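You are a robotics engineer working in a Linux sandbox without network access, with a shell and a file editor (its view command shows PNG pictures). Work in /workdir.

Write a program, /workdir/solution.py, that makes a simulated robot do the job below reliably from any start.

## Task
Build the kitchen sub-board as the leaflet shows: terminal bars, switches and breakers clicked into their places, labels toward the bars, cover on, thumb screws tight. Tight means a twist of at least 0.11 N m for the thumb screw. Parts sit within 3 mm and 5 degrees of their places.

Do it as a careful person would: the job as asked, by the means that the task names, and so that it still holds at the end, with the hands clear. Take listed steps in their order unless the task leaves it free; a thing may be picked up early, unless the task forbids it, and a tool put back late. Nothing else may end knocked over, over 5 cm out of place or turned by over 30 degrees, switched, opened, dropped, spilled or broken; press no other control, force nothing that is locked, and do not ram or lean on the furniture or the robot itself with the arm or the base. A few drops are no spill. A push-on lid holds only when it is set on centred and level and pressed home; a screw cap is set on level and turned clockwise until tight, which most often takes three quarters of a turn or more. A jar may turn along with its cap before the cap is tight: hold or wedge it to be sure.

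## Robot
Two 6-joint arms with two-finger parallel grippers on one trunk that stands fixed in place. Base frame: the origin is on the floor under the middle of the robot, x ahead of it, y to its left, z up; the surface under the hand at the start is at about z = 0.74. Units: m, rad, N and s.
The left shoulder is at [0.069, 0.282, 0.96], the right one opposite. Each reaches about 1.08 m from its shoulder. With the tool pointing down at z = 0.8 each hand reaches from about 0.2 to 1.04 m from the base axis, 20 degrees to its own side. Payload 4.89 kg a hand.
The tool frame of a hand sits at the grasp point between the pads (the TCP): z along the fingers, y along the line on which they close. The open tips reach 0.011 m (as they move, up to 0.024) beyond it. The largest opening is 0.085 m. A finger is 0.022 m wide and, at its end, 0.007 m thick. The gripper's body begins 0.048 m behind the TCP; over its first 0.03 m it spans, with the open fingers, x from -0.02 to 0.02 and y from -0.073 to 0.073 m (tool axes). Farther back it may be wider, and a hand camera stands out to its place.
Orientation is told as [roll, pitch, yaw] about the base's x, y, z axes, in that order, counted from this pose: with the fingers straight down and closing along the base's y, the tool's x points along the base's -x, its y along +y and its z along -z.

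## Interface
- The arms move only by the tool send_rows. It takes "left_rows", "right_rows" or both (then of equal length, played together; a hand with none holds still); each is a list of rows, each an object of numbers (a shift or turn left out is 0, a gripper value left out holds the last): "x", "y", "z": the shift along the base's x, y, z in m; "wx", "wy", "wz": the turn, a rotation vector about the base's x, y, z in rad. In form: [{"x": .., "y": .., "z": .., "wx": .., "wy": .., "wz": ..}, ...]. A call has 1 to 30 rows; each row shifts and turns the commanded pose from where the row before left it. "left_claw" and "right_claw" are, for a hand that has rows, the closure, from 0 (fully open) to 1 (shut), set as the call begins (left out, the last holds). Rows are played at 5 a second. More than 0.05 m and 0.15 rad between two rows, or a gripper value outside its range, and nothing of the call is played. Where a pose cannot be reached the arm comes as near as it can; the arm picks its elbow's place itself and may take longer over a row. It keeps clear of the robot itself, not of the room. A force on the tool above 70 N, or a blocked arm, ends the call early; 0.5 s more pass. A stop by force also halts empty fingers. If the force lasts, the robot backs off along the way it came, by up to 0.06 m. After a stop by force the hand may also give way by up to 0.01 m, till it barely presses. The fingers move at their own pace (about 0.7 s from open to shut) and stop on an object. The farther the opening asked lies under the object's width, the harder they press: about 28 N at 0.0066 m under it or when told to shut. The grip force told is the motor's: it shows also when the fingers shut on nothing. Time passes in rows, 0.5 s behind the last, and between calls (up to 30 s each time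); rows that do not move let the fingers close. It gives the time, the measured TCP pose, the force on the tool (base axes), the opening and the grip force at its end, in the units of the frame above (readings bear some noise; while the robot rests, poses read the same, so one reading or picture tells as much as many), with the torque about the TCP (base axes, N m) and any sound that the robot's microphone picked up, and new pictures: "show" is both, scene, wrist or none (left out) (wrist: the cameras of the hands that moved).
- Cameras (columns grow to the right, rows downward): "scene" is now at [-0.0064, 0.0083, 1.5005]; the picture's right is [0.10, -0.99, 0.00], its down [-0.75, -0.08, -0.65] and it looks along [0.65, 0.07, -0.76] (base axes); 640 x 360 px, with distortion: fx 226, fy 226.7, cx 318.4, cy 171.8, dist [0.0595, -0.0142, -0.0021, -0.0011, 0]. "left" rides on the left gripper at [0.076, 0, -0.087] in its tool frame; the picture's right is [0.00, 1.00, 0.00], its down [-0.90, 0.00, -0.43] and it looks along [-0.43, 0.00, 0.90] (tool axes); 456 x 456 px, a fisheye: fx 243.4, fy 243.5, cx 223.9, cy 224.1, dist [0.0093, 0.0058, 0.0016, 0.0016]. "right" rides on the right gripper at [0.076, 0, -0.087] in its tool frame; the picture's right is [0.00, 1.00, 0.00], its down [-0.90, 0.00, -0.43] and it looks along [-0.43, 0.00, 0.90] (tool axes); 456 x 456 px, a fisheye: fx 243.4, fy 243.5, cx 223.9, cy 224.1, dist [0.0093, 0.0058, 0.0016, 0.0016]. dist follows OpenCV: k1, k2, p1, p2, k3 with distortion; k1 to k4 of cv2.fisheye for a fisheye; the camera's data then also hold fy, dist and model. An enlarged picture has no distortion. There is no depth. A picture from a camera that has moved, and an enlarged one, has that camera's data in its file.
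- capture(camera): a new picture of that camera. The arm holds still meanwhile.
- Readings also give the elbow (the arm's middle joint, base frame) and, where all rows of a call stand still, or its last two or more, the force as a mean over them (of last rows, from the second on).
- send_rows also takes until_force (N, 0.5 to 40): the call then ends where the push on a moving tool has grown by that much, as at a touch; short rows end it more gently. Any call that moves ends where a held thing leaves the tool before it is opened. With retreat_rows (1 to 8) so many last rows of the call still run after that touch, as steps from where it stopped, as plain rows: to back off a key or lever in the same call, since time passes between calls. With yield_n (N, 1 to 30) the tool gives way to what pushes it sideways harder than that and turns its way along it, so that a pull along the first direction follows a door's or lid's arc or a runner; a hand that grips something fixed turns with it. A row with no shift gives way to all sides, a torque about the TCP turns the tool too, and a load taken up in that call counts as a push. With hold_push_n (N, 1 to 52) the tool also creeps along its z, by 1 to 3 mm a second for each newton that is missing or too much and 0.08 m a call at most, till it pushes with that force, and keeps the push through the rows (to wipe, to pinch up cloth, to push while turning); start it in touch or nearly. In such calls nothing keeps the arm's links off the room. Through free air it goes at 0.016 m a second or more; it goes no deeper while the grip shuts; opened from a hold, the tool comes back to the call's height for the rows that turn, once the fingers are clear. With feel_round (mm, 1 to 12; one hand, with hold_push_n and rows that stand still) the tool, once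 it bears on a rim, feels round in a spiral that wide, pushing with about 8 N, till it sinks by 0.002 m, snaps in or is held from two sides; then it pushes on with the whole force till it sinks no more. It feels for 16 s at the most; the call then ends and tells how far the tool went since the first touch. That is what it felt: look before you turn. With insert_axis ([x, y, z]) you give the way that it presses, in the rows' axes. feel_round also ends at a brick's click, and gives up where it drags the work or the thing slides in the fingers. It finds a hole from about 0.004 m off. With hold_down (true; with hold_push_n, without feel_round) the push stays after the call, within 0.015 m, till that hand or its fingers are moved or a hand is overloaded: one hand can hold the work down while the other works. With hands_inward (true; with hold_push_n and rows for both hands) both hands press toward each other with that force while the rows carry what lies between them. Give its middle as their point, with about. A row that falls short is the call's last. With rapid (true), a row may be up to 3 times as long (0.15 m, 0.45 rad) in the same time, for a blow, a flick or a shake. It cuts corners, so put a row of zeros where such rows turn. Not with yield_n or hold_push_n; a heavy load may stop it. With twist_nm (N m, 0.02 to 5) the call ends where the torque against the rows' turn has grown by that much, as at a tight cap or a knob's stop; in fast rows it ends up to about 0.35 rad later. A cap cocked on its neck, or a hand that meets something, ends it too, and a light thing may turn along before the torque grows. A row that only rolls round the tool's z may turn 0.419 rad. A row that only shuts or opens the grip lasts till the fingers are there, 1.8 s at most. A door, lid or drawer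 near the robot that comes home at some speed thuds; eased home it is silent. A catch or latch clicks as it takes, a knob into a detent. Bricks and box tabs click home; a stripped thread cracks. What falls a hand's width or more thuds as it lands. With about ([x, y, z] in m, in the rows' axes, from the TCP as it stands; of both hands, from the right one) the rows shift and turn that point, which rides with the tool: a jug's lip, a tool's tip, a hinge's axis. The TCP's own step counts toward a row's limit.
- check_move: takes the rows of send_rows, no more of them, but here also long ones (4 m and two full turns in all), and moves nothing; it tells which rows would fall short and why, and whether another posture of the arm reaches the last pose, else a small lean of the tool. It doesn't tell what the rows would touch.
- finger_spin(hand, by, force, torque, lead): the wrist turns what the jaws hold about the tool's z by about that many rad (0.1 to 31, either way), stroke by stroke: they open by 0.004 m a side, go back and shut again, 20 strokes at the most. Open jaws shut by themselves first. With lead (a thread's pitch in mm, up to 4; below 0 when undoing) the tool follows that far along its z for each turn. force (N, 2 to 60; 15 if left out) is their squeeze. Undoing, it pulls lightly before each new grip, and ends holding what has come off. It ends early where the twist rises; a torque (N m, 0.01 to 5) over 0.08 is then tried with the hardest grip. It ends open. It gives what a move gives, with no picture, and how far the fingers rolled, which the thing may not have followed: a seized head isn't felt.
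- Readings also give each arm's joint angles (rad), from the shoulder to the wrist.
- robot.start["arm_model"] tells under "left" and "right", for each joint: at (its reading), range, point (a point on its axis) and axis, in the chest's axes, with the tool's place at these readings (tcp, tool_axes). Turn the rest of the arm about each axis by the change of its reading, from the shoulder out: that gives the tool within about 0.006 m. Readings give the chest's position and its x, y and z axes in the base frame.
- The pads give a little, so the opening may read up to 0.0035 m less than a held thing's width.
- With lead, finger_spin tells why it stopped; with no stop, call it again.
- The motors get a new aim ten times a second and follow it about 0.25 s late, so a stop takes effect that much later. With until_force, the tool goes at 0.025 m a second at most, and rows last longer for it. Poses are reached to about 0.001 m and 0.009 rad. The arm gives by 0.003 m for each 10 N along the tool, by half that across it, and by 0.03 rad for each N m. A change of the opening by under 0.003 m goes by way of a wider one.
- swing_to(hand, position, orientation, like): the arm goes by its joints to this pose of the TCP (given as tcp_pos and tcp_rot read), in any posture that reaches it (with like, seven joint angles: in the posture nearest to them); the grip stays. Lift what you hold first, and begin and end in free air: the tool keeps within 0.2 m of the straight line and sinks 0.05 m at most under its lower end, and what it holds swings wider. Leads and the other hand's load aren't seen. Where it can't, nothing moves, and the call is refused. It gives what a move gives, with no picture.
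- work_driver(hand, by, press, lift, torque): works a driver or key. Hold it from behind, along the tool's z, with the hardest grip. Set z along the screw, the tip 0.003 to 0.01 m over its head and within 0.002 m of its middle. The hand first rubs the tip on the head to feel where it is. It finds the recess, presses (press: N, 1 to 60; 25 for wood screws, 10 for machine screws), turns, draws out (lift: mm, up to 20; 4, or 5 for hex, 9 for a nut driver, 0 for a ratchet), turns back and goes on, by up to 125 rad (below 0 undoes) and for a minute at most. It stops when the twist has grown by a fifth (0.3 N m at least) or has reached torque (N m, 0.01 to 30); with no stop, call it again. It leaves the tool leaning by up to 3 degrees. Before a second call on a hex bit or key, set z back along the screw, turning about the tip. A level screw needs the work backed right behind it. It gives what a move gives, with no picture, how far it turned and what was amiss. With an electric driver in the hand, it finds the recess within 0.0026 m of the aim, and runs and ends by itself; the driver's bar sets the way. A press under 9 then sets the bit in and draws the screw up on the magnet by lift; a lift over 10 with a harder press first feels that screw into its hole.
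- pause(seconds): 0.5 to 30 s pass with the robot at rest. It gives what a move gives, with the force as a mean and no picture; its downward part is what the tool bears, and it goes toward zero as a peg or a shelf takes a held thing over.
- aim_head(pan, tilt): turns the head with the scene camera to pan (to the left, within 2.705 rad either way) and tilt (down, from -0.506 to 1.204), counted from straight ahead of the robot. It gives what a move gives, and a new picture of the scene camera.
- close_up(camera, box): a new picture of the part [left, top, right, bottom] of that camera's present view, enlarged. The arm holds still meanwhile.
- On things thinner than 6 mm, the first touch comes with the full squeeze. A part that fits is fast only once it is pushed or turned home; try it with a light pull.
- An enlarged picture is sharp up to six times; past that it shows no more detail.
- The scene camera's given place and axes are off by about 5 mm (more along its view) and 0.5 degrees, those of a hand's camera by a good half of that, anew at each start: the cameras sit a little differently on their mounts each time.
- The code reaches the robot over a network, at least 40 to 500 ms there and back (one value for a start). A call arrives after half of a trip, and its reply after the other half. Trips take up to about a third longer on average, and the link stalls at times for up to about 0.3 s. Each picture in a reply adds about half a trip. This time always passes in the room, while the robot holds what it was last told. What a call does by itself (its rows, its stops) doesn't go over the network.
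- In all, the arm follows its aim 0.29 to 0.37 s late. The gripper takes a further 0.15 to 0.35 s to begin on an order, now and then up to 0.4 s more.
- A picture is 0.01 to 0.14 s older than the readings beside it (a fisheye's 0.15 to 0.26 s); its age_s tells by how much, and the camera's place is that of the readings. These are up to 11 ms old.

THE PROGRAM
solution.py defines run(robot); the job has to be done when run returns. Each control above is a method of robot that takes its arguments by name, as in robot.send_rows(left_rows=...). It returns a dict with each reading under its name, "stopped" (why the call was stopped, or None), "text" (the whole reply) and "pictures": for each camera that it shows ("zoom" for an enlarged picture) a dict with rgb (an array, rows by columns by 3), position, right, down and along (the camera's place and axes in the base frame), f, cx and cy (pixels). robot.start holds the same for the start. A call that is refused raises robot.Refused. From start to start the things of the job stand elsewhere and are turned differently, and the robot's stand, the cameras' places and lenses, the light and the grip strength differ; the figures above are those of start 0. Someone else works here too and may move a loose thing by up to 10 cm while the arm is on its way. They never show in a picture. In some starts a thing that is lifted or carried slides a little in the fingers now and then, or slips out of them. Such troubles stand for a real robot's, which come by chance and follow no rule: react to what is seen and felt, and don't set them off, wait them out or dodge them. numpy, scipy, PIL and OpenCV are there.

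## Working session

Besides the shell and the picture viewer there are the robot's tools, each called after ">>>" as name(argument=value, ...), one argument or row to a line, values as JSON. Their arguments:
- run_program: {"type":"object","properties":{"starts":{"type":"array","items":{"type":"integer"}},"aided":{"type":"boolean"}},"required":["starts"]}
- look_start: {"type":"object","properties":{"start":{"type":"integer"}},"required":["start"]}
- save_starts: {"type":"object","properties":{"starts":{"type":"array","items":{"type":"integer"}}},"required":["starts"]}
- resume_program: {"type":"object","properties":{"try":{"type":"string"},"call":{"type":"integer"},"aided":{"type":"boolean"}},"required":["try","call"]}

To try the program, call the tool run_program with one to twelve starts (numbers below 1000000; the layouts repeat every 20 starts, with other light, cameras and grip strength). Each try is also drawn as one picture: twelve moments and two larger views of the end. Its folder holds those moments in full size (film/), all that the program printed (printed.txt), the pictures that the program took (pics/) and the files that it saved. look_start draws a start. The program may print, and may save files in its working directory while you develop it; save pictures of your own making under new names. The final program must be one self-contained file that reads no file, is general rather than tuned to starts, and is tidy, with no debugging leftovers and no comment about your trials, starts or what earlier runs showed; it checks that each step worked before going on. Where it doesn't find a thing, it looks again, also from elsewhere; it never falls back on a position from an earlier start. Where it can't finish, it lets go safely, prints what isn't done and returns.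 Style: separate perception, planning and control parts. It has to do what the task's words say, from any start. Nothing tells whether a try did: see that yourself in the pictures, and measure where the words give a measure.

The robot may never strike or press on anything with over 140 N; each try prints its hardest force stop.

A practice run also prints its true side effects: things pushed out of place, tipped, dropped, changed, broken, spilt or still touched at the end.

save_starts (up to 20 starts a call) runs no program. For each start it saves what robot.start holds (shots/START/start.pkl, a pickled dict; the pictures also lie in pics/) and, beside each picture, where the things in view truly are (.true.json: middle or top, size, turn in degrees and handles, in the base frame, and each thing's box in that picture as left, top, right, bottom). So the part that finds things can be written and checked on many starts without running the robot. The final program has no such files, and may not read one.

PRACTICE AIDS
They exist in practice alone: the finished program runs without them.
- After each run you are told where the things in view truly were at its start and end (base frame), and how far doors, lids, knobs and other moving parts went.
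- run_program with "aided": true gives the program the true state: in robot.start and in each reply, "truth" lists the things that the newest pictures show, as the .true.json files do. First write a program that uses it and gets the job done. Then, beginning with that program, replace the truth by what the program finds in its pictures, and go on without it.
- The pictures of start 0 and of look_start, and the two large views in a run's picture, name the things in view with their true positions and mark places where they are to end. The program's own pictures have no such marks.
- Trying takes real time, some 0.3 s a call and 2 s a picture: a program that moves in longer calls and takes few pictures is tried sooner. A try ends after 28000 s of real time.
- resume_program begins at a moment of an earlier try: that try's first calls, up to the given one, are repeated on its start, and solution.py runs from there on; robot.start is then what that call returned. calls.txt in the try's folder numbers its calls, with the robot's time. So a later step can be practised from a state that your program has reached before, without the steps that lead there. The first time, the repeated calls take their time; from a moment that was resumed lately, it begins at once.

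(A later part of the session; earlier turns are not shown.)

>>> run_program(
  starts=[100,101,102,103,104,105,106,107,108,109],
  aided=true,
)

```text
start 100: the program ran to its end; ended at 18 s after 17 calls; force stops 0; side effects: none; picture: runs/009_start100/film.png
truly, at the start (base frame, m): sub-board back box middle [0.681, 0.075, 0.775], turned 96.0 degrees; sub-board cover middle [0.54, 0.423, 0.775], turned 5.0 degrees; red main switch middle [0.721, -0.328, 0.787], turned 98.0 degrees; grey trip switch middle [0.887, -0.251, 0.76], turned 98.0 degrees; purple hob breaker middle [0.591, -0.219, 0.787], turned -92.0 degrees; orange oven breaker middle [0.734, -0.163, 0.787], turned -92.0 degrees; teal socket breaker middle [0.589, -0.281, 0.787], turned -92.0 degrees; yellow light breaker middle [0.731, -0.225, 0.787], turned -92.0 degrees; blue terminal bar middle [0.863, 0.373, 0.752], turned 20.0 degrees; green terminal bar middle [0.825, 0.558, 0.752], turned 63.0 degrees; thumb screw middle [0.804, 0.474, 0.763], turned -64.0 degrees; thumb screw middle [0.795, 0.437, 0.763], turned -86.0 degrees; sub-board parts board middle [0.675, 0.375, 0.753], turned -90.0 degrees; sub-board parts board middle [0.661, -0.222, 0.744], turned -92.0 degrees
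truly, at the end (base frame, m): sub-board back box middle [0.681, 0.075, 0.775], turned 96.0 degrees; sub-board cover middle [0.54, 0.423, 0.775], turned 5.0 degrees; red main switch middle [0.721, -0.328, 0.787], turned 98.0 degrees; grey trip switch middle [0.887, -0.251, 0.76], turned 98.0 degrees; purple hob breaker middle [0.591, -0.219, 0.787], turned -92.0 degrees; orange oven breaker middle [0.734, -0.163, 0.787], turned -92.0 degrees; teal socket breaker middle [0.589, -0.281, 0.787], turned -92.0 degrees; yellow light breaker middle [0.731, -0.225, 0.787], turned -92.0 degrees; blue terminal bar middle [0.863, 0.373, 0.752], turned 20.0 degrees; green terminal bar middle [0.825, 0.558, 0.752], turned 63.0 degrees; thumb screw middle [0.804, 0.474, 0.763], turned -64.0 degrees; thumb screw middle [0.795, 0.437, 0.763], turned -86.0 degrees; blue hinge carton middle [0.58, -0.78, 0.749], turned 86.0 degrees
truly, parts that move: brown spares box tuck flap turns from 90 (shut) to 0 (open) degrees: -0 at the start, -0 to -0 on the way, -0 at the end; brown spares box left lid wing turns from 90 (shut) to 0 (open) degrees: 0 at the start, 0 to 0 on the way, 0 at the end; brown spares box lid turns from 90 (shut) to 0 (open) degrees: -0 at the start, -0 to -0 on the way, -0 at the end

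start 101: the program ran to its end; ended at 22 s after 17 calls; force stops 0; side effects: none; picture: runs/009_start101/film.png
truly, at the start (base frame, m): sub-board back box middle [0.609, 0.065, 0.775], turned 26.0 degrees; sub-board cover middle [0.547, 0.36, 0.776], turned 97.0 degrees; red main switch middle [0.686, -0.41, 0.778], turned 122.0 degrees; grey trip switch middle [0.77, -0.419, 0.758], turned -101.0 degrees; purple hob breaker middle [0.605, -0.235, 0.787], turned -90.0 degrees; orange oven breaker middle [0.745, -0.173, 0.787], turned -90.0 degrees; teal socket breaker middle [0.605, -0.297, 0.787], turned -90.0 degrees; yellow light breaker middle [0.745, -0.235, 0.787], turned -90.0 degrees; blue terminal bar middle [0.932, 0.499, 0.752], turned -31.0 degrees; green terminal bar middle [0.681, 0.548, 0.752], turned 125.0 degrees; thumb screw middle [0.874, 0.421, 0.754], turned -20.0 degrees; thumb screw middle [0.735, 0.324, 0.763], turned 46.0 degrees; sub-board parts board middle [0.675, 0.375, 0.753], turned -90.0 degrees; sub-board parts board middle [0.675, -0.235, 0.744], turned -90.0 degrees; sub-board leaflet middle [0.97, 0.079, 0.873], turned -87.0 degrees
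truly, at the end (base frame, m): sub-board back box middle [0.609, 0.065, 0.775], turned 26.0 degrees; sub-board cover middle [0.547, 0.36, 0.776], turned 97.0 degrees; red main switch middle [0.686, -0.41, 0.778], turned 122.0 degrees; grey trip switch middle [0.77, -0.419, 0.758], turned -101.0 degrees; purple hob breaker middle [0.605, -0.235, 0.787], turned -90.0 degrees; orange oven breaker middle [0.745, -0.173, 0.787], turned -90.0 degrees; teal socket breaker middle [0.605, -0.297, 0.787], turned -90.0 degrees; yellow light breaker middle [0.745, -0.235, 0.787], turned -90.0 degrees; blue terminal bar middle [0.932, 0.499, 0.752], turned -31.0 degrees; green terminal bar middle [0.681, 0.548, 0.752], turned 125.0 degrees; thumb screw middle [0.874, 0.421, 0.754], turned -20.0 degrees; thumb screw middle [0.735, 0.324, 0.763], turned 46.0 degrees; blue hinge carton middle [0.58, -0.78, 0.749], turned 86.0 degrees
truly, parts that move: brown spares box tuck flap turns from 90 (shut) to 0 (open) degrees: -0 at the start, -0 to -0 on the way, -0 at the end; brown spares box left lid wing turns from 90 (shut) to 0 (open) degrees: 0 at the start, 0 to 0 on the way, 0 at the end; brown spares box lid turns from 90 (shut) to 0 (open) degrees: -0 at the start, -0 to -0 on the way, -0 at the end

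start 102: the program ran to its end; ended at 20 s after 17 calls; force stops 0; side effects: none; picture: runs/009_start102/film.png
truly, at the start (base frame, m): sub-board back box middle [0.528, 0.126, 0.775], turned -164.0 degrees; sub-board cover middle [0.567, 0.425, 0.776], turned -90.0 degrees; red main switch middle [0.602, -0.35, 0.783], turned 133.0 degrees; grey trip switch middle [0.396, -0.226, 0.758], turned 22.0 degrees; purple hob breaker middle [0.539, -0.199, 0.787], turned -90.0 degrees; orange oven breaker middle [0.68, -0.138, 0.787], turned -90.0 degrees; teal socket breaker middle [0.539, -0.261, 0.787], turned -90.0 degrees; yellow light breaker middle [0.679, -0.2, 0.787], turned -90.0 degrees; blue terminal bar middle [0.852, 0.375, 0.752], turned -84.0 degrees; green terminal bar middle [0.387, 0.304, 0.752], turned -110.0 degrees; thumb screw middle [0.74, 0.358, 0.763], turned 41.0 degrees; thumb screw middle [0.682, 0.391, 0.763], turned -13.0 degrees; sub-board parts board middle [0.609, -0.199, 0.744], turned -90.0 degrees; sub-board parts board middle [0.625, 0.425, 0.753], turned -90.0 degrees; sub-board leaflet middle [0.921, 0.084, 0.873], turned -79.0 degrees
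truly, at the end (base frame, m): sub-board back box middle [0.528, 0.126, 0.775], turned -164.0 degrees; sub-board cover middle [0.567, 0.425, 0.776], turned -90.0 degrees; red main switch middle [0.602, -0.35, 0.783], turned 133.0 degrees; grey trip switch middle [0.396, -0.226, 0.758], turned 22.0 degrees; purple hob breaker middle [0.539, -0.199, 0.787], turned -90.0 degrees; orange oven breaker middle [0.68, -0.138, 0.787], turned -90.0 degrees; teal socket breaker middle [0.539, -0.261, 0.787], turned -90.0 degrees; yellow light breaker middle [0.679, -0.2, 0.787], turned -90.0 degrees; blue terminal bar middle [0.852, 0.375, 0.752], turned -84.0 degrees; green terminal bar middle [0.387, 0.304, 0.752], turned -110.0 degrees; thumb screw middle [0.74, 0.358, 0.763], turned 41.0 degrees; thumb screw middle [0.682, 0.391, 0.763], turned -13.0 degrees; blue hinge carton middle [0.53, -0.73, 0.749], turned 86.0 degrees; brown spares box left inner wall middle [0.651, -0.755, 0.741], turned to 0.0 degrees (shut 90.0, open 0.0); brown spares box left wall top middle [0.685, -0.755, 0.741], turned to 0.0 degrees (shut 90.0, open 0.0)
truly, parts that move: brown spares box left lid wing turns from 90 (shut) to 0 (open) degrees: 0 at the start, 0 to 0 on the way, 0 at the end; brown spares box tuck flap turns from 90 (shut) to 0 (open) degrees: -0 at the start, -0 to -0 on the way, -0 at the end; brown spares box lid turns from 90 (shut) to 0 (open) degrees: -0 at the start, -0 to -0 on the way, -0 at the end; brown spares box left inner wall turns from 90 (shut) to 0 (open) degrees: 0 at the start, 0 to 0 on the way, 0 at the end; brown spares box left wall top turns from 90 (shut) to 0 (open) degrees: 0 at the start, 0 to 0 on the way, 0 at the end

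start 103: the program ran to its end; ended at 25 s after 17 calls; force stops 0; side effects: none; picture: runs/009_start103/film.png
truly, at the start (base frame, m): sub-board back box middle [0.627, -0.033, 0.775], turned -110.0 degrees; sub-board cover middle [0.592, 0.28, 0.776], turned 104.0 degrees; red main switch middle [0.721, -0.443, 0.787], turned 157.0 degrees; grey trip switch middle [0.533, -0.464, 0.787], turned 75.0 degrees; purple hob breaker middle [0.585, -0.36, 0.787], turned -85.0 degrees; orange oven breaker middle [0.719, -0.286, 0.787], turned -85.0 degrees; teal socket breaker middle [0.591, -0.422, 0.787], turned -85.0 degrees; yellow light breaker middle [0.725, -0.348, 0.787], turned -85.0 degrees; blue terminal bar middle [0.812, 0.206, 0.761], turned 3.0 degrees; green terminal bar middle [0.844, 0.282, 0.758], turned -136.0 degrees; thumb screw middle [0.753, 0.441, 0.754], turned -177.0 degrees; thumb screw middle [0.872, 0.207, 0.754], turned 102.0 degrees; sub-board parts board middle [0.675, 0.275, 0.753], turned -90.0 degrees; sub-board parts board middle [0.655, -0.354, 0.744], turned -85.0 degrees; sub-board leaflet middle [0.935, -0.078, 0.873], turned -92.0 degrees
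truly, at the end (base frame, m): sub-board back box middle [0.627, -0.033, 0.775], turned -110.0 degrees; sub-board cover middle [0.592, 0.28, 0.776], turned 104.0 degrees; red main switch middle [0.721, -0.443, 0.787], turned 157.0 degrees; grey trip switch middle [0.533, -0.464, 0.787], turned 75.0 degrees; purple hob breaker middle [0.585, -0.36, 0.787], turned -85.0 degrees; orange oven breaker middle [0.719, -0.286, 0.787], turned -85.0 degrees; teal socket breaker middle [0.591, -0.422, 0.787], turned -85.0 degrees; yellow light breaker middle [0.725, -0.348, 0.787], turned -85.0 degrees; blue terminal bar middle [0.812, 0.206, 0.761], turned 3.0 degrees; green terminal bar middle [0.844, 0.282, 0.758], turned -136.0 degrees; thumb screw middle [0.753, 0.441, 0.754], turned -177.0 degrees; thumb screw middle [0.872, 0.207, 0.754], turned 102.0 degrees
truly, parts that move: brown spares box tuck flap turns from 90 (shut) to 0 (open) degrees: -0 at the start, -0 to -0 on the way, -0 at the end

start 104: the program ran to its end; ended at 23 s after 17 calls; force stops 0; side effects: none; picture: runs/009_start104/film.png
truly, at the start (base frame, m): sub-board back box middle [0.552, 0.06, 0.775], turned 12.0 degrees; sub-board cover middle [0.493, 0.388, 0.776], turned -112.0 degrees; red main switch middle [0.818, -0.167, 0.778], turned -24.0 degrees; grey trip switch middle [0.514, -0.176, 0.787], turned 137.0 degrees; purple hob breaker middle [0.547, -0.249, 0.787], turned -89.0 degrees; orange oven breaker middle [0.686, -0.185, 0.787], turned -89.0 degrees; teal socket breaker middle [0.548, -0.311, 0.787], turned -89.0 degrees; yellow light breaker middle [0.687, -0.247, 0.787], turned -89.0 degrees; blue terminal bar middle [0.84, 0.384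, 0.752], turned 25.0 degrees; green terminal bar middle [0.748, 0.348, 0.761], turned -168.0 degrees; thumb screw middle [0.717, 0.197, 0.749], turned -2.0 degrees; thumb screw middle [0.808, 0.497, 0.754], turned 6.0 degrees; sub-board parts board middle [0.617, -0.248, 0.744], turned -89.0 degrees; sub-board parts board middle [0.625, 0.375, 0.753], turned -90.0 degrees
truly, at the end (base frame, m): sub-board back box middle [0.552, 0.06, 0.775], turned 12.0 degrees; sub-board cover middle [0.493, 0.388, 0.776], turned -112.0 degrees; red main switch middle [0.818, -0.167, 0.778], turned -24.0 degrees; grey trip switch middle [0.514, -0.176, 0.787], turned 137.0 degrees; purple hob breaker middle [0.547, -0.249, 0.787], turned -89.0 degrees; orange oven breaker middle [0.686, -0.185, 0.787], turned -89.0 degrees; teal socket breaker middle [0.548, -0.311, 0.787], turned -89.0 degrees; yellow light breaker middle [0.687, -0.247, 0.787], turned -89.0 degrees; blue terminal bar middle [0.84, 0.384, 0.752], turned 25.0 degrees; green terminal bar middle [0.748, 0.348, 0.761], turned -168.0 degrees; thumb screw middle [0.717, 0.197, 0.749], turned -2.0 degrees; thumb screw middle [0.808, 0.497, 0.754], turned 6.0 degrees; blue hinge carton middle [0.53, -0.78, 0.749], turned 86.0 degrees; brown spares box left inner wall middle [0.651, -0.805, 0.741], turned to 0.0 degrees (shut 90.0, open 0.0)
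truly, parts that move: brown spares box left lid wing turns from 90 (shut) to 0 (open) degrees: 0 at the start, 0 to 0 on the way, 0 at the end; brown spares box tuck flap turns from 90 (shut) to 0 (open) degrees: -0 at the start, -0 to -0 on the way, -0 at the end; brown spares box lid turns from 90 (shut) to 0 (open) degrees: -0 at the start, -0 to -0 on the way, -0 at the end; brown spares box left inner wall turns from 90 (shut) to 0 (open) degrees: 0 at the start, 0 to 0 on the way, 0 at the end

start 105: the program ran to its end; ended at 18 s after 17 calls; force stops 0; side effects: none; picture: runs/009_start105/film.png
truly, at the start (base frame, m): sub-board back box middle [0.497, -0.001, 0.775], turned 107.0 degrees; sub-board cover middle [0.588, 0.403, 0.776], turned -109.0 degrees; red main switch middle [0.752, -0.46, 0.784], turned 9.0 degrees; grey trip switch middle [0.633, -0.423, 0.787], turned -107.0 degrees; purple hob breaker middle [0.594, -0.307, 0.787], turned -92.0 degrees; orange oven breaker middle [0.736, -0.249, 0.787], turned -92.0 degrees; teal socket breaker middle [0.592, -0.369, 0.787], turned -92.0 degrees; yellow light breaker middle [0.734, -0.311, 0.787], turned -92.0 degrees; blue terminal bar middle [0.752, -0.057, 0.752], turned 172.0 degrees; green terminal bar middle [0.827, 0.416, 0.758], turned -55.0 degrees; thumb screw middle [0.613, 0.181, 0.754], turned 143.0 degrees; thumb screw middle [0.859, 0.335, 0.754], turned 56.0 degrees; sub-board parts board middle [0.664, -0.309, 0.744], turned -92.0 degrees; sub-board parts board middle [0.642, 0.385, 0.753], turned -109.0 degrees
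truly, at the end (base frame, m): sub-board back box middle [0.497, -0.001, 0.775], turned 107.0 degrees; sub-board cover middle [0.588, 0.403, 0.776], turned -109.0 degrees; red main switch middle [0.752, -0.46, 0.784], turned 9.0 degrees; grey trip switch middle [0.633, -0.423, 0.787], turned -107.0 degrees; purple hob breaker middle [0.594, -0.307, 0.787], turned -92.0 degrees; orange oven breaker middle [0.736, -0.249, 0.787], turned -92.0 degrees; teal socket breaker middle [0.592, -0.369, 0.787], turned -92.0 degrees; yellow light breaker middle [0.734, -0.311, 0.787], turned -92.0 degrees; blue terminal bar middle [0.752, -0.057, 0.752], turned 172.0 degrees; green terminal bar middle [0.827, 0.416, 0.758], turned -55.0 degrees; thumb screw middle [0.613, 0.181, 0.754], turned 143.0 degrees; thumb screw middle [0.859, 0.335, 0.754], turned 56.0 degrees; blue hinge carton middle [0.58, -0.83, 0.749], turned 86.0 degrees
truly, parts that move: brown spares box tuck flap turns from 90 (shut) to 0 (open) degrees: -0 at the start, -0 to -0 on the way, -0 at the end; brown spares box left lid wing turns from 90 (shut) to 0 (open) degrees: 0 at the start, 0 to 0 on the way, 0 at the end

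start 106: the program ran to its end; ended at 21 s after 17 calls; force stops 0; side effects: none; picture: runs/009_start106/film.png
truly, at the start (base frame, m): sub-board back box middle [0.554, 0.074, 0.775], turned -80.0 degrees; sub-board cover middle [0.557, 0.389, 0.776], turned -16.0 degrees; red main switch middle [0.624, -0.405, 0.784], turned 28.0 degrees; grey trip switch middle [0.684, -0.14, 0.787], turned -86.0 degrees; purple hob breaker middle [0.597, -0.256, 0.787], turned -88.0 degrees; orange oven breaker middle [0.735, -0.19, 0.787], turned -88.0 degrees; teal socket breaker middle [0.598, -0.318, 0.787], turned -88.0 degrees; yellow light breaker middle [0.736, -0.252, 0.787], turned -88.0 degrees; blue terminal bar middle [0.786, 0.235, 0.76], turned 67.0 degrees; green terminal bar middle [0.901, 0.493, 0.752], turned -71.0 degrees; thumb screw middle [0.771, 0.361, 0.763], turned 69.0 degrees; thumb screw middle [0.873, 0.324, 0.754], turned -133.0 degrees; sub-board parts board middle [0.661, 0.365, 0.753], turned -90.0 degrees; sub-board parts board middle [0.666, -0.254, 0.744], turned -88.0 degrees; sub-board leaflet middle [0.946, 0.06, 0.873], turned -92.0 degrees
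truly, at the end (base frame, m): sub-board back box middle [0.554, 0.074, 0.775], turned -80.0 degrees; sub-board cover middle [0.557, 0.389, 0.776], turned -16.0 degrees; red main switch middle [0.624, -0.405, 0.784], turned 28.0 degrees; grey trip switch middle [0.684, -0.14, 0.787], turned -86.0 degrees; purple hob breaker middle [0.597, -0.256, 0.787], turned -88.0 degrees; orange oven breaker middle [0.735, -0.19, 0.787], turned -88.0 degrees; teal socket breaker middle [0.598, -0.318, 0.787], turned -88.0 degrees; yellow light breaker middle [0.736, -0.252, 0.787], turned -88.0 degrees; blue terminal bar middle [0.786, 0.235, 0.76], turned 67.0 degrees; green terminal bar middle [0.901, 0.493, 0.752], turned -71.0 degrees; thumb screw middle [0.771, 0.361, 0.763], turned 69.0 degrees; thumb screw middle [0.873, 0.324, 0.754], turned -133.0 degrees; blue hinge carton middle [0.58, -0.78, 0.749], turned 86.0 degrees
truly, parts that move: brown spares box tuck flap turns from 90 (shut) to 0 (open) degrees: -0 at the start, -0 to -0 on the way, -0 at the end; brown spares box left lid wing turns from 90 (shut) to 0 (open) degrees: 0 at the start, 0 to 0 on the way, 0 at the end; brown spares box lid turns from 90 (shut) to 0 (open) degrees: -0 at the start, -0 to -0 on the way, -0 at the end

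start 107: the program ran to its end; ended at 20 s after 17 calls; force stops 0; side effects: none; picture: runs/009_start107/film.png
truly, at the start (base frame, m): sub-board back box middle [0.549, -0.035, 0.775], turned 85.0 degrees; sub-board cover middle [0.496, 0.351, 0.776], turned -58.0 degrees; red main switch middle [0.833, -0.275, 0.758], turned 28.0 degrees; grey trip switch middle [0.463, -0.249, 0.784], turned 144.0 degrees; purple hob breaker middle [0.555, -0.335, 0.787], turned -90.0 degrees; orange oven breaker middle [0.695, -0.273, 0.787], turned -90.0 degrees; teal socket breaker middle [0.555, -0.397, 0.787], turned -90.0 degrees; yellow light breaker middle [0.695, -0.335, 0.787], turned -90.0 degrees; blue terminal bar middle [0.656, 0.233, 0.761], turned -101.0 degrees; green terminal bar middle [0.716, 0.096, 0.752], turned 79.0 degrees; thumb screw middle [0.635, 0.18, 0.763], turned 93.0 degrees; thumb screw middle [0.769, 0.364, 0.754], turned 47.0 degrees; sub-board parts board middle [0.599, 0.311, 0.753], turned -101.0 degrees; sub-board parts board middle [0.625, -0.335, 0.744], turned -90.0 degrees; sub-board leaflet middle [0.923, -0.006, 0.873], turned -86.0 degrees
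truly, at the end (base frame, m): sub-board back box middle [0.549, -0.035, 0.775], turned 85.0 degrees; sub-board cover middle [0.496, 0.351, 0.776], turned -58.0 degrees; red main switch middle [0.833, -0.275, 0.758], turned 28.0 degrees; grey trip switch middle [0.463, -0.249, 0.784], turned 144.0 degrees; purple hob breaker middle [0.555, -0.335, 0.787], turned -90.0 degrees; orange oven breaker middle [0.695, -0.273, 0.787], turned -90.0 degrees; teal socket breaker middle [0.555, -0.397, 0.787], turned -90.0 degrees; yellow light breaker middle [0.695, -0.335, 0.787], turned -90.0 degrees; blue terminal bar middle [0.656, 0.233, 0.761], turned -101.0 degrees; green terminal bar middle [0.716, 0.096, 0.752], turned 79.0 degrees; thumb screw middle [0.635, 0.18, 0.763], turned 93.0 degrees; thumb screw middle [0.769, 0.364, 0.754], turned 47.0 degrees; blue hinge carton middle [0.53, -0.88, 0.749], turned 86.0 degrees; folded green t-shirt middle [0.673, 0.84, 0.771], turned -179.0 degrees
truly, parts that move: brown spares box tuck flap turns from 90 (shut) to 0 (open) degrees: -0 at the start, -0 to -0 on the way, -0 at the end

start 108: the program ran to its end; ended at 22 s after 17 calls; force stops 0; side effects: none; picture: runs/009_start108/film.png
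truly, at the start (base frame, m): sub-board back box middle [0.585, 0.093, 0.775], turned -90.0 degrees; sub-board cover middle [0.505, 0.453, 0.776], turned 18.0 degrees; red main switch middle [0.451, -0.116, 0.784], turned 17.0 degrees; grey trip switch middle [0.73, -0.392, 0.758], turned 123.0 degrees; purple hob breaker middle [0.539, -0.193, 0.787], turned -93.0 degrees; orange oven breaker middle [0.682, -0.138, 0.787], turned -93.0 degrees; teal socket breaker middle [0.536, -0.254, 0.787], turned -93.0 degrees; yellow light breaker middle [0.679, -0.2, 0.787], turned -93.0 degrees; blue terminal bar middle [0.901, 0.374, 0.752], turned 121.0 degrees; green terminal bar middle [0.876, 0.562, 0.752], turned -179.0 degrees; thumb screw middle [0.525, 0.282, 0.754], turned -14.0 degrees; thumb screw middle [0.693, 0.604, 0.754], turned -44.0 degrees; sub-board parts board middle [0.609, -0.196, 0.744], turned -93.0 degrees; sub-board parts board middle [0.625, 0.425, 0.753], turned -90.0 degrees; sub-board leaflet middle [0.91, 0.093, 0.873], turned -84.0 degrees
truly, at the end (base frame, m): sub-board back box middle [0.585, 0.093, 0.775], turned -90.0 degrees; sub-board cover middle [0.505, 0.453, 0.776], turned 18.0 degrees; red main switch middle [0.451, -0.116, 0.784], turned 17.0 degrees; grey trip switch middle [0.73, -0.392, 0.758], turned 123.0 degrees; purple hob breaker middle [0.539, -0.193, 0.787], turned -93.0 degrees; orange oven breaker middle [0.682, -0.138, 0.787], turned -93.0 degrees; teal socket breaker middle [0.536, -0.254, 0.787], turned -93.0 degrees; yellow light breaker middle [0.679, -0.2, 0.787], turned -93.0 degrees; blue terminal bar middle [0.901, 0.374, 0.752], turned 121.0 degrees; green terminal bar middle [0.876, 0.562, 0.752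], turned -179.0 degrees; thumb screw middle [0.525, 0.282, 0.754], turned -14.0 degrees; thumb screw middle [0.693, 0.604, 0.754], turned -44.0 degrees; blue hinge carton middle [0.53, -0.73, 0.749], turned 86.0 degrees; brown spares box left inner wall middle [0.651, -0.755, 0.741], turned to 0.0 degrees (shut 90.0, open 0.0)
truly, parts that move: brown spares box left lid wing turns from 90 (shut) to 0 (open) degrees: 0 at the start, 0 to 0 on the way, 0 at the end; brown spares box tuck flap turns from 90 (shut) to 0 (open) degrees: -0 at the start, -0 to -0 on the way, -0 at the end; brown spares box lid turns from 90 (shut) to 0 (open) degrees: -0 at the start, -0 to -0 on the way, -0 at the end; brown spares box left inner wall turns from 90 (shut) to 0 (open) degrees: 0 at the start, 0 to 0 on the way, 0 at the end

start 109: the program ran to its end; ended at 18 s after 17 calls; force stops 0; side effects: none; picture: runs/009_start109/film.png
truly, at the start (base frame, m): sub-board back box middle [0.588, 0.023, 0.775], turned -174.0 degrees; sub-board cover middle [0.596, 0.391, 0.776], turned 45.0 degrees; red main switch middle [0.733, -0.469, 0.778], turned -91.0 degrees; grey trip switch middle [0.577, -0.2, 0.787], turned 145.0 degrees; purple hob breaker middle [0.587, -0.306, 0.787], turned -85.0 degrees; orange oven breaker middle [0.721, -0.231, 0.787], turned -85.0 degrees; teal socket breaker middle [0.592, -0.368, 0.787], turned -85.0 degrees; yellow light breaker middle [0.726, -0.293, 0.787], turned -85.0 degrees; blue terminal bar middle [0.788, 0.072, 0.752], turned 6.0 degrees; green terminal bar middle [0.756, 0.182, 0.758], turned 81.0 degrees; thumb screw middle [0.777, 0.324, 0.763], turned -177.0 degrees; thumb screw middle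 [0.845, 0.342, 0.754], turned 3.0 degrees; sub-board parts board middle [0.664, 0.329, 0.753], turned -90.0 degrees; sub-board parts board middle [0.657, -0.299, 0.744], turned -85.0 degrees; sub-board leaflet middle [0.937, 0.036, 0.873], turned -90.0 degrees
truly, at the end (base frame, m): sub-board back box middle [0.588, 0.023, 0.775], turned -174.0 degrees; sub-board cover middle [0.596, 0.391, 0.776], turned 45.0 degrees; red main switch middle [0.733, -0.469, 0.778], turned -91.0 degrees; grey trip switch middle [0.577, -0.2, 0.787], turned 145.0 degrees; purple hob breaker middle [0.587, -0.306, 0.787], turned -85.0 degrees; orange oven breaker middle [0.721, -0.231, 0.787], turned -85.0 degrees; teal socket breaker middle [0.592, -0.368, 0.787], turned -85.0 degrees; yellow light breaker middle [0.726, -0.293, 0.787], turned -85.0 degrees; blue terminal bar middle [0.788, 0.072, 0.752], turned 6.0 degrees; green terminal bar middle [0.756, 0.182, 0.758], turned 81.0 degrees; thumb screw middle [0.777, 0.324, 0.763], turned -177.0 degrees; thumb screw middle [0.845, 0.342, 0.754], turned 3.0 degrees; blue hinge carton middle [0.58, -0.83, 0.749], turned 86.0 degrees
truly, parts that move: brown spares box tuck flap turns from 90 (shut) to 0 (open) degrees: -0 at the start, -0 to -0 on the way, -0 at the end
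```

```bash
cd /workdir; python - <<'E'
import pickle,cv2,numpy as np
log,truth,start=pickle.load(open('runs/009_start107/log.pkl','rb'))
ims=[l['pic']['rgb'] for l in log]
print([(l['hand'],round(l['pic']['f']),round(l['pic']['cx']),round(l['pic']['cy'])) for l in log])
r1=np.hstack([ims[i] for i in(1,7,0,6)]); r2=np.hstack([ims[i] for i in(3,5,2,4)])
h=np.hstack([ims[8],ims[9]]); h=np.pad(h,((0,0),(0,r1.shape[1]-h.shape[1]),(0,0)))
cv2.imwrite('view/a.png',np.vstack([r1,r2,h])[...,::-1])
E
```

```text
[('left', 311, 228, 340), ('right', 311, 228, 340), ('left', 311, 228, 340), ('right', 311, 228, 340), ('left', 311, 228, 340), ('right', 311, 228, 340), ('left', 311, 228, 340), ('right', 311, 228, 340), ('scene', 518, 320, 180), ('scene', 518, 320, 180)]
```

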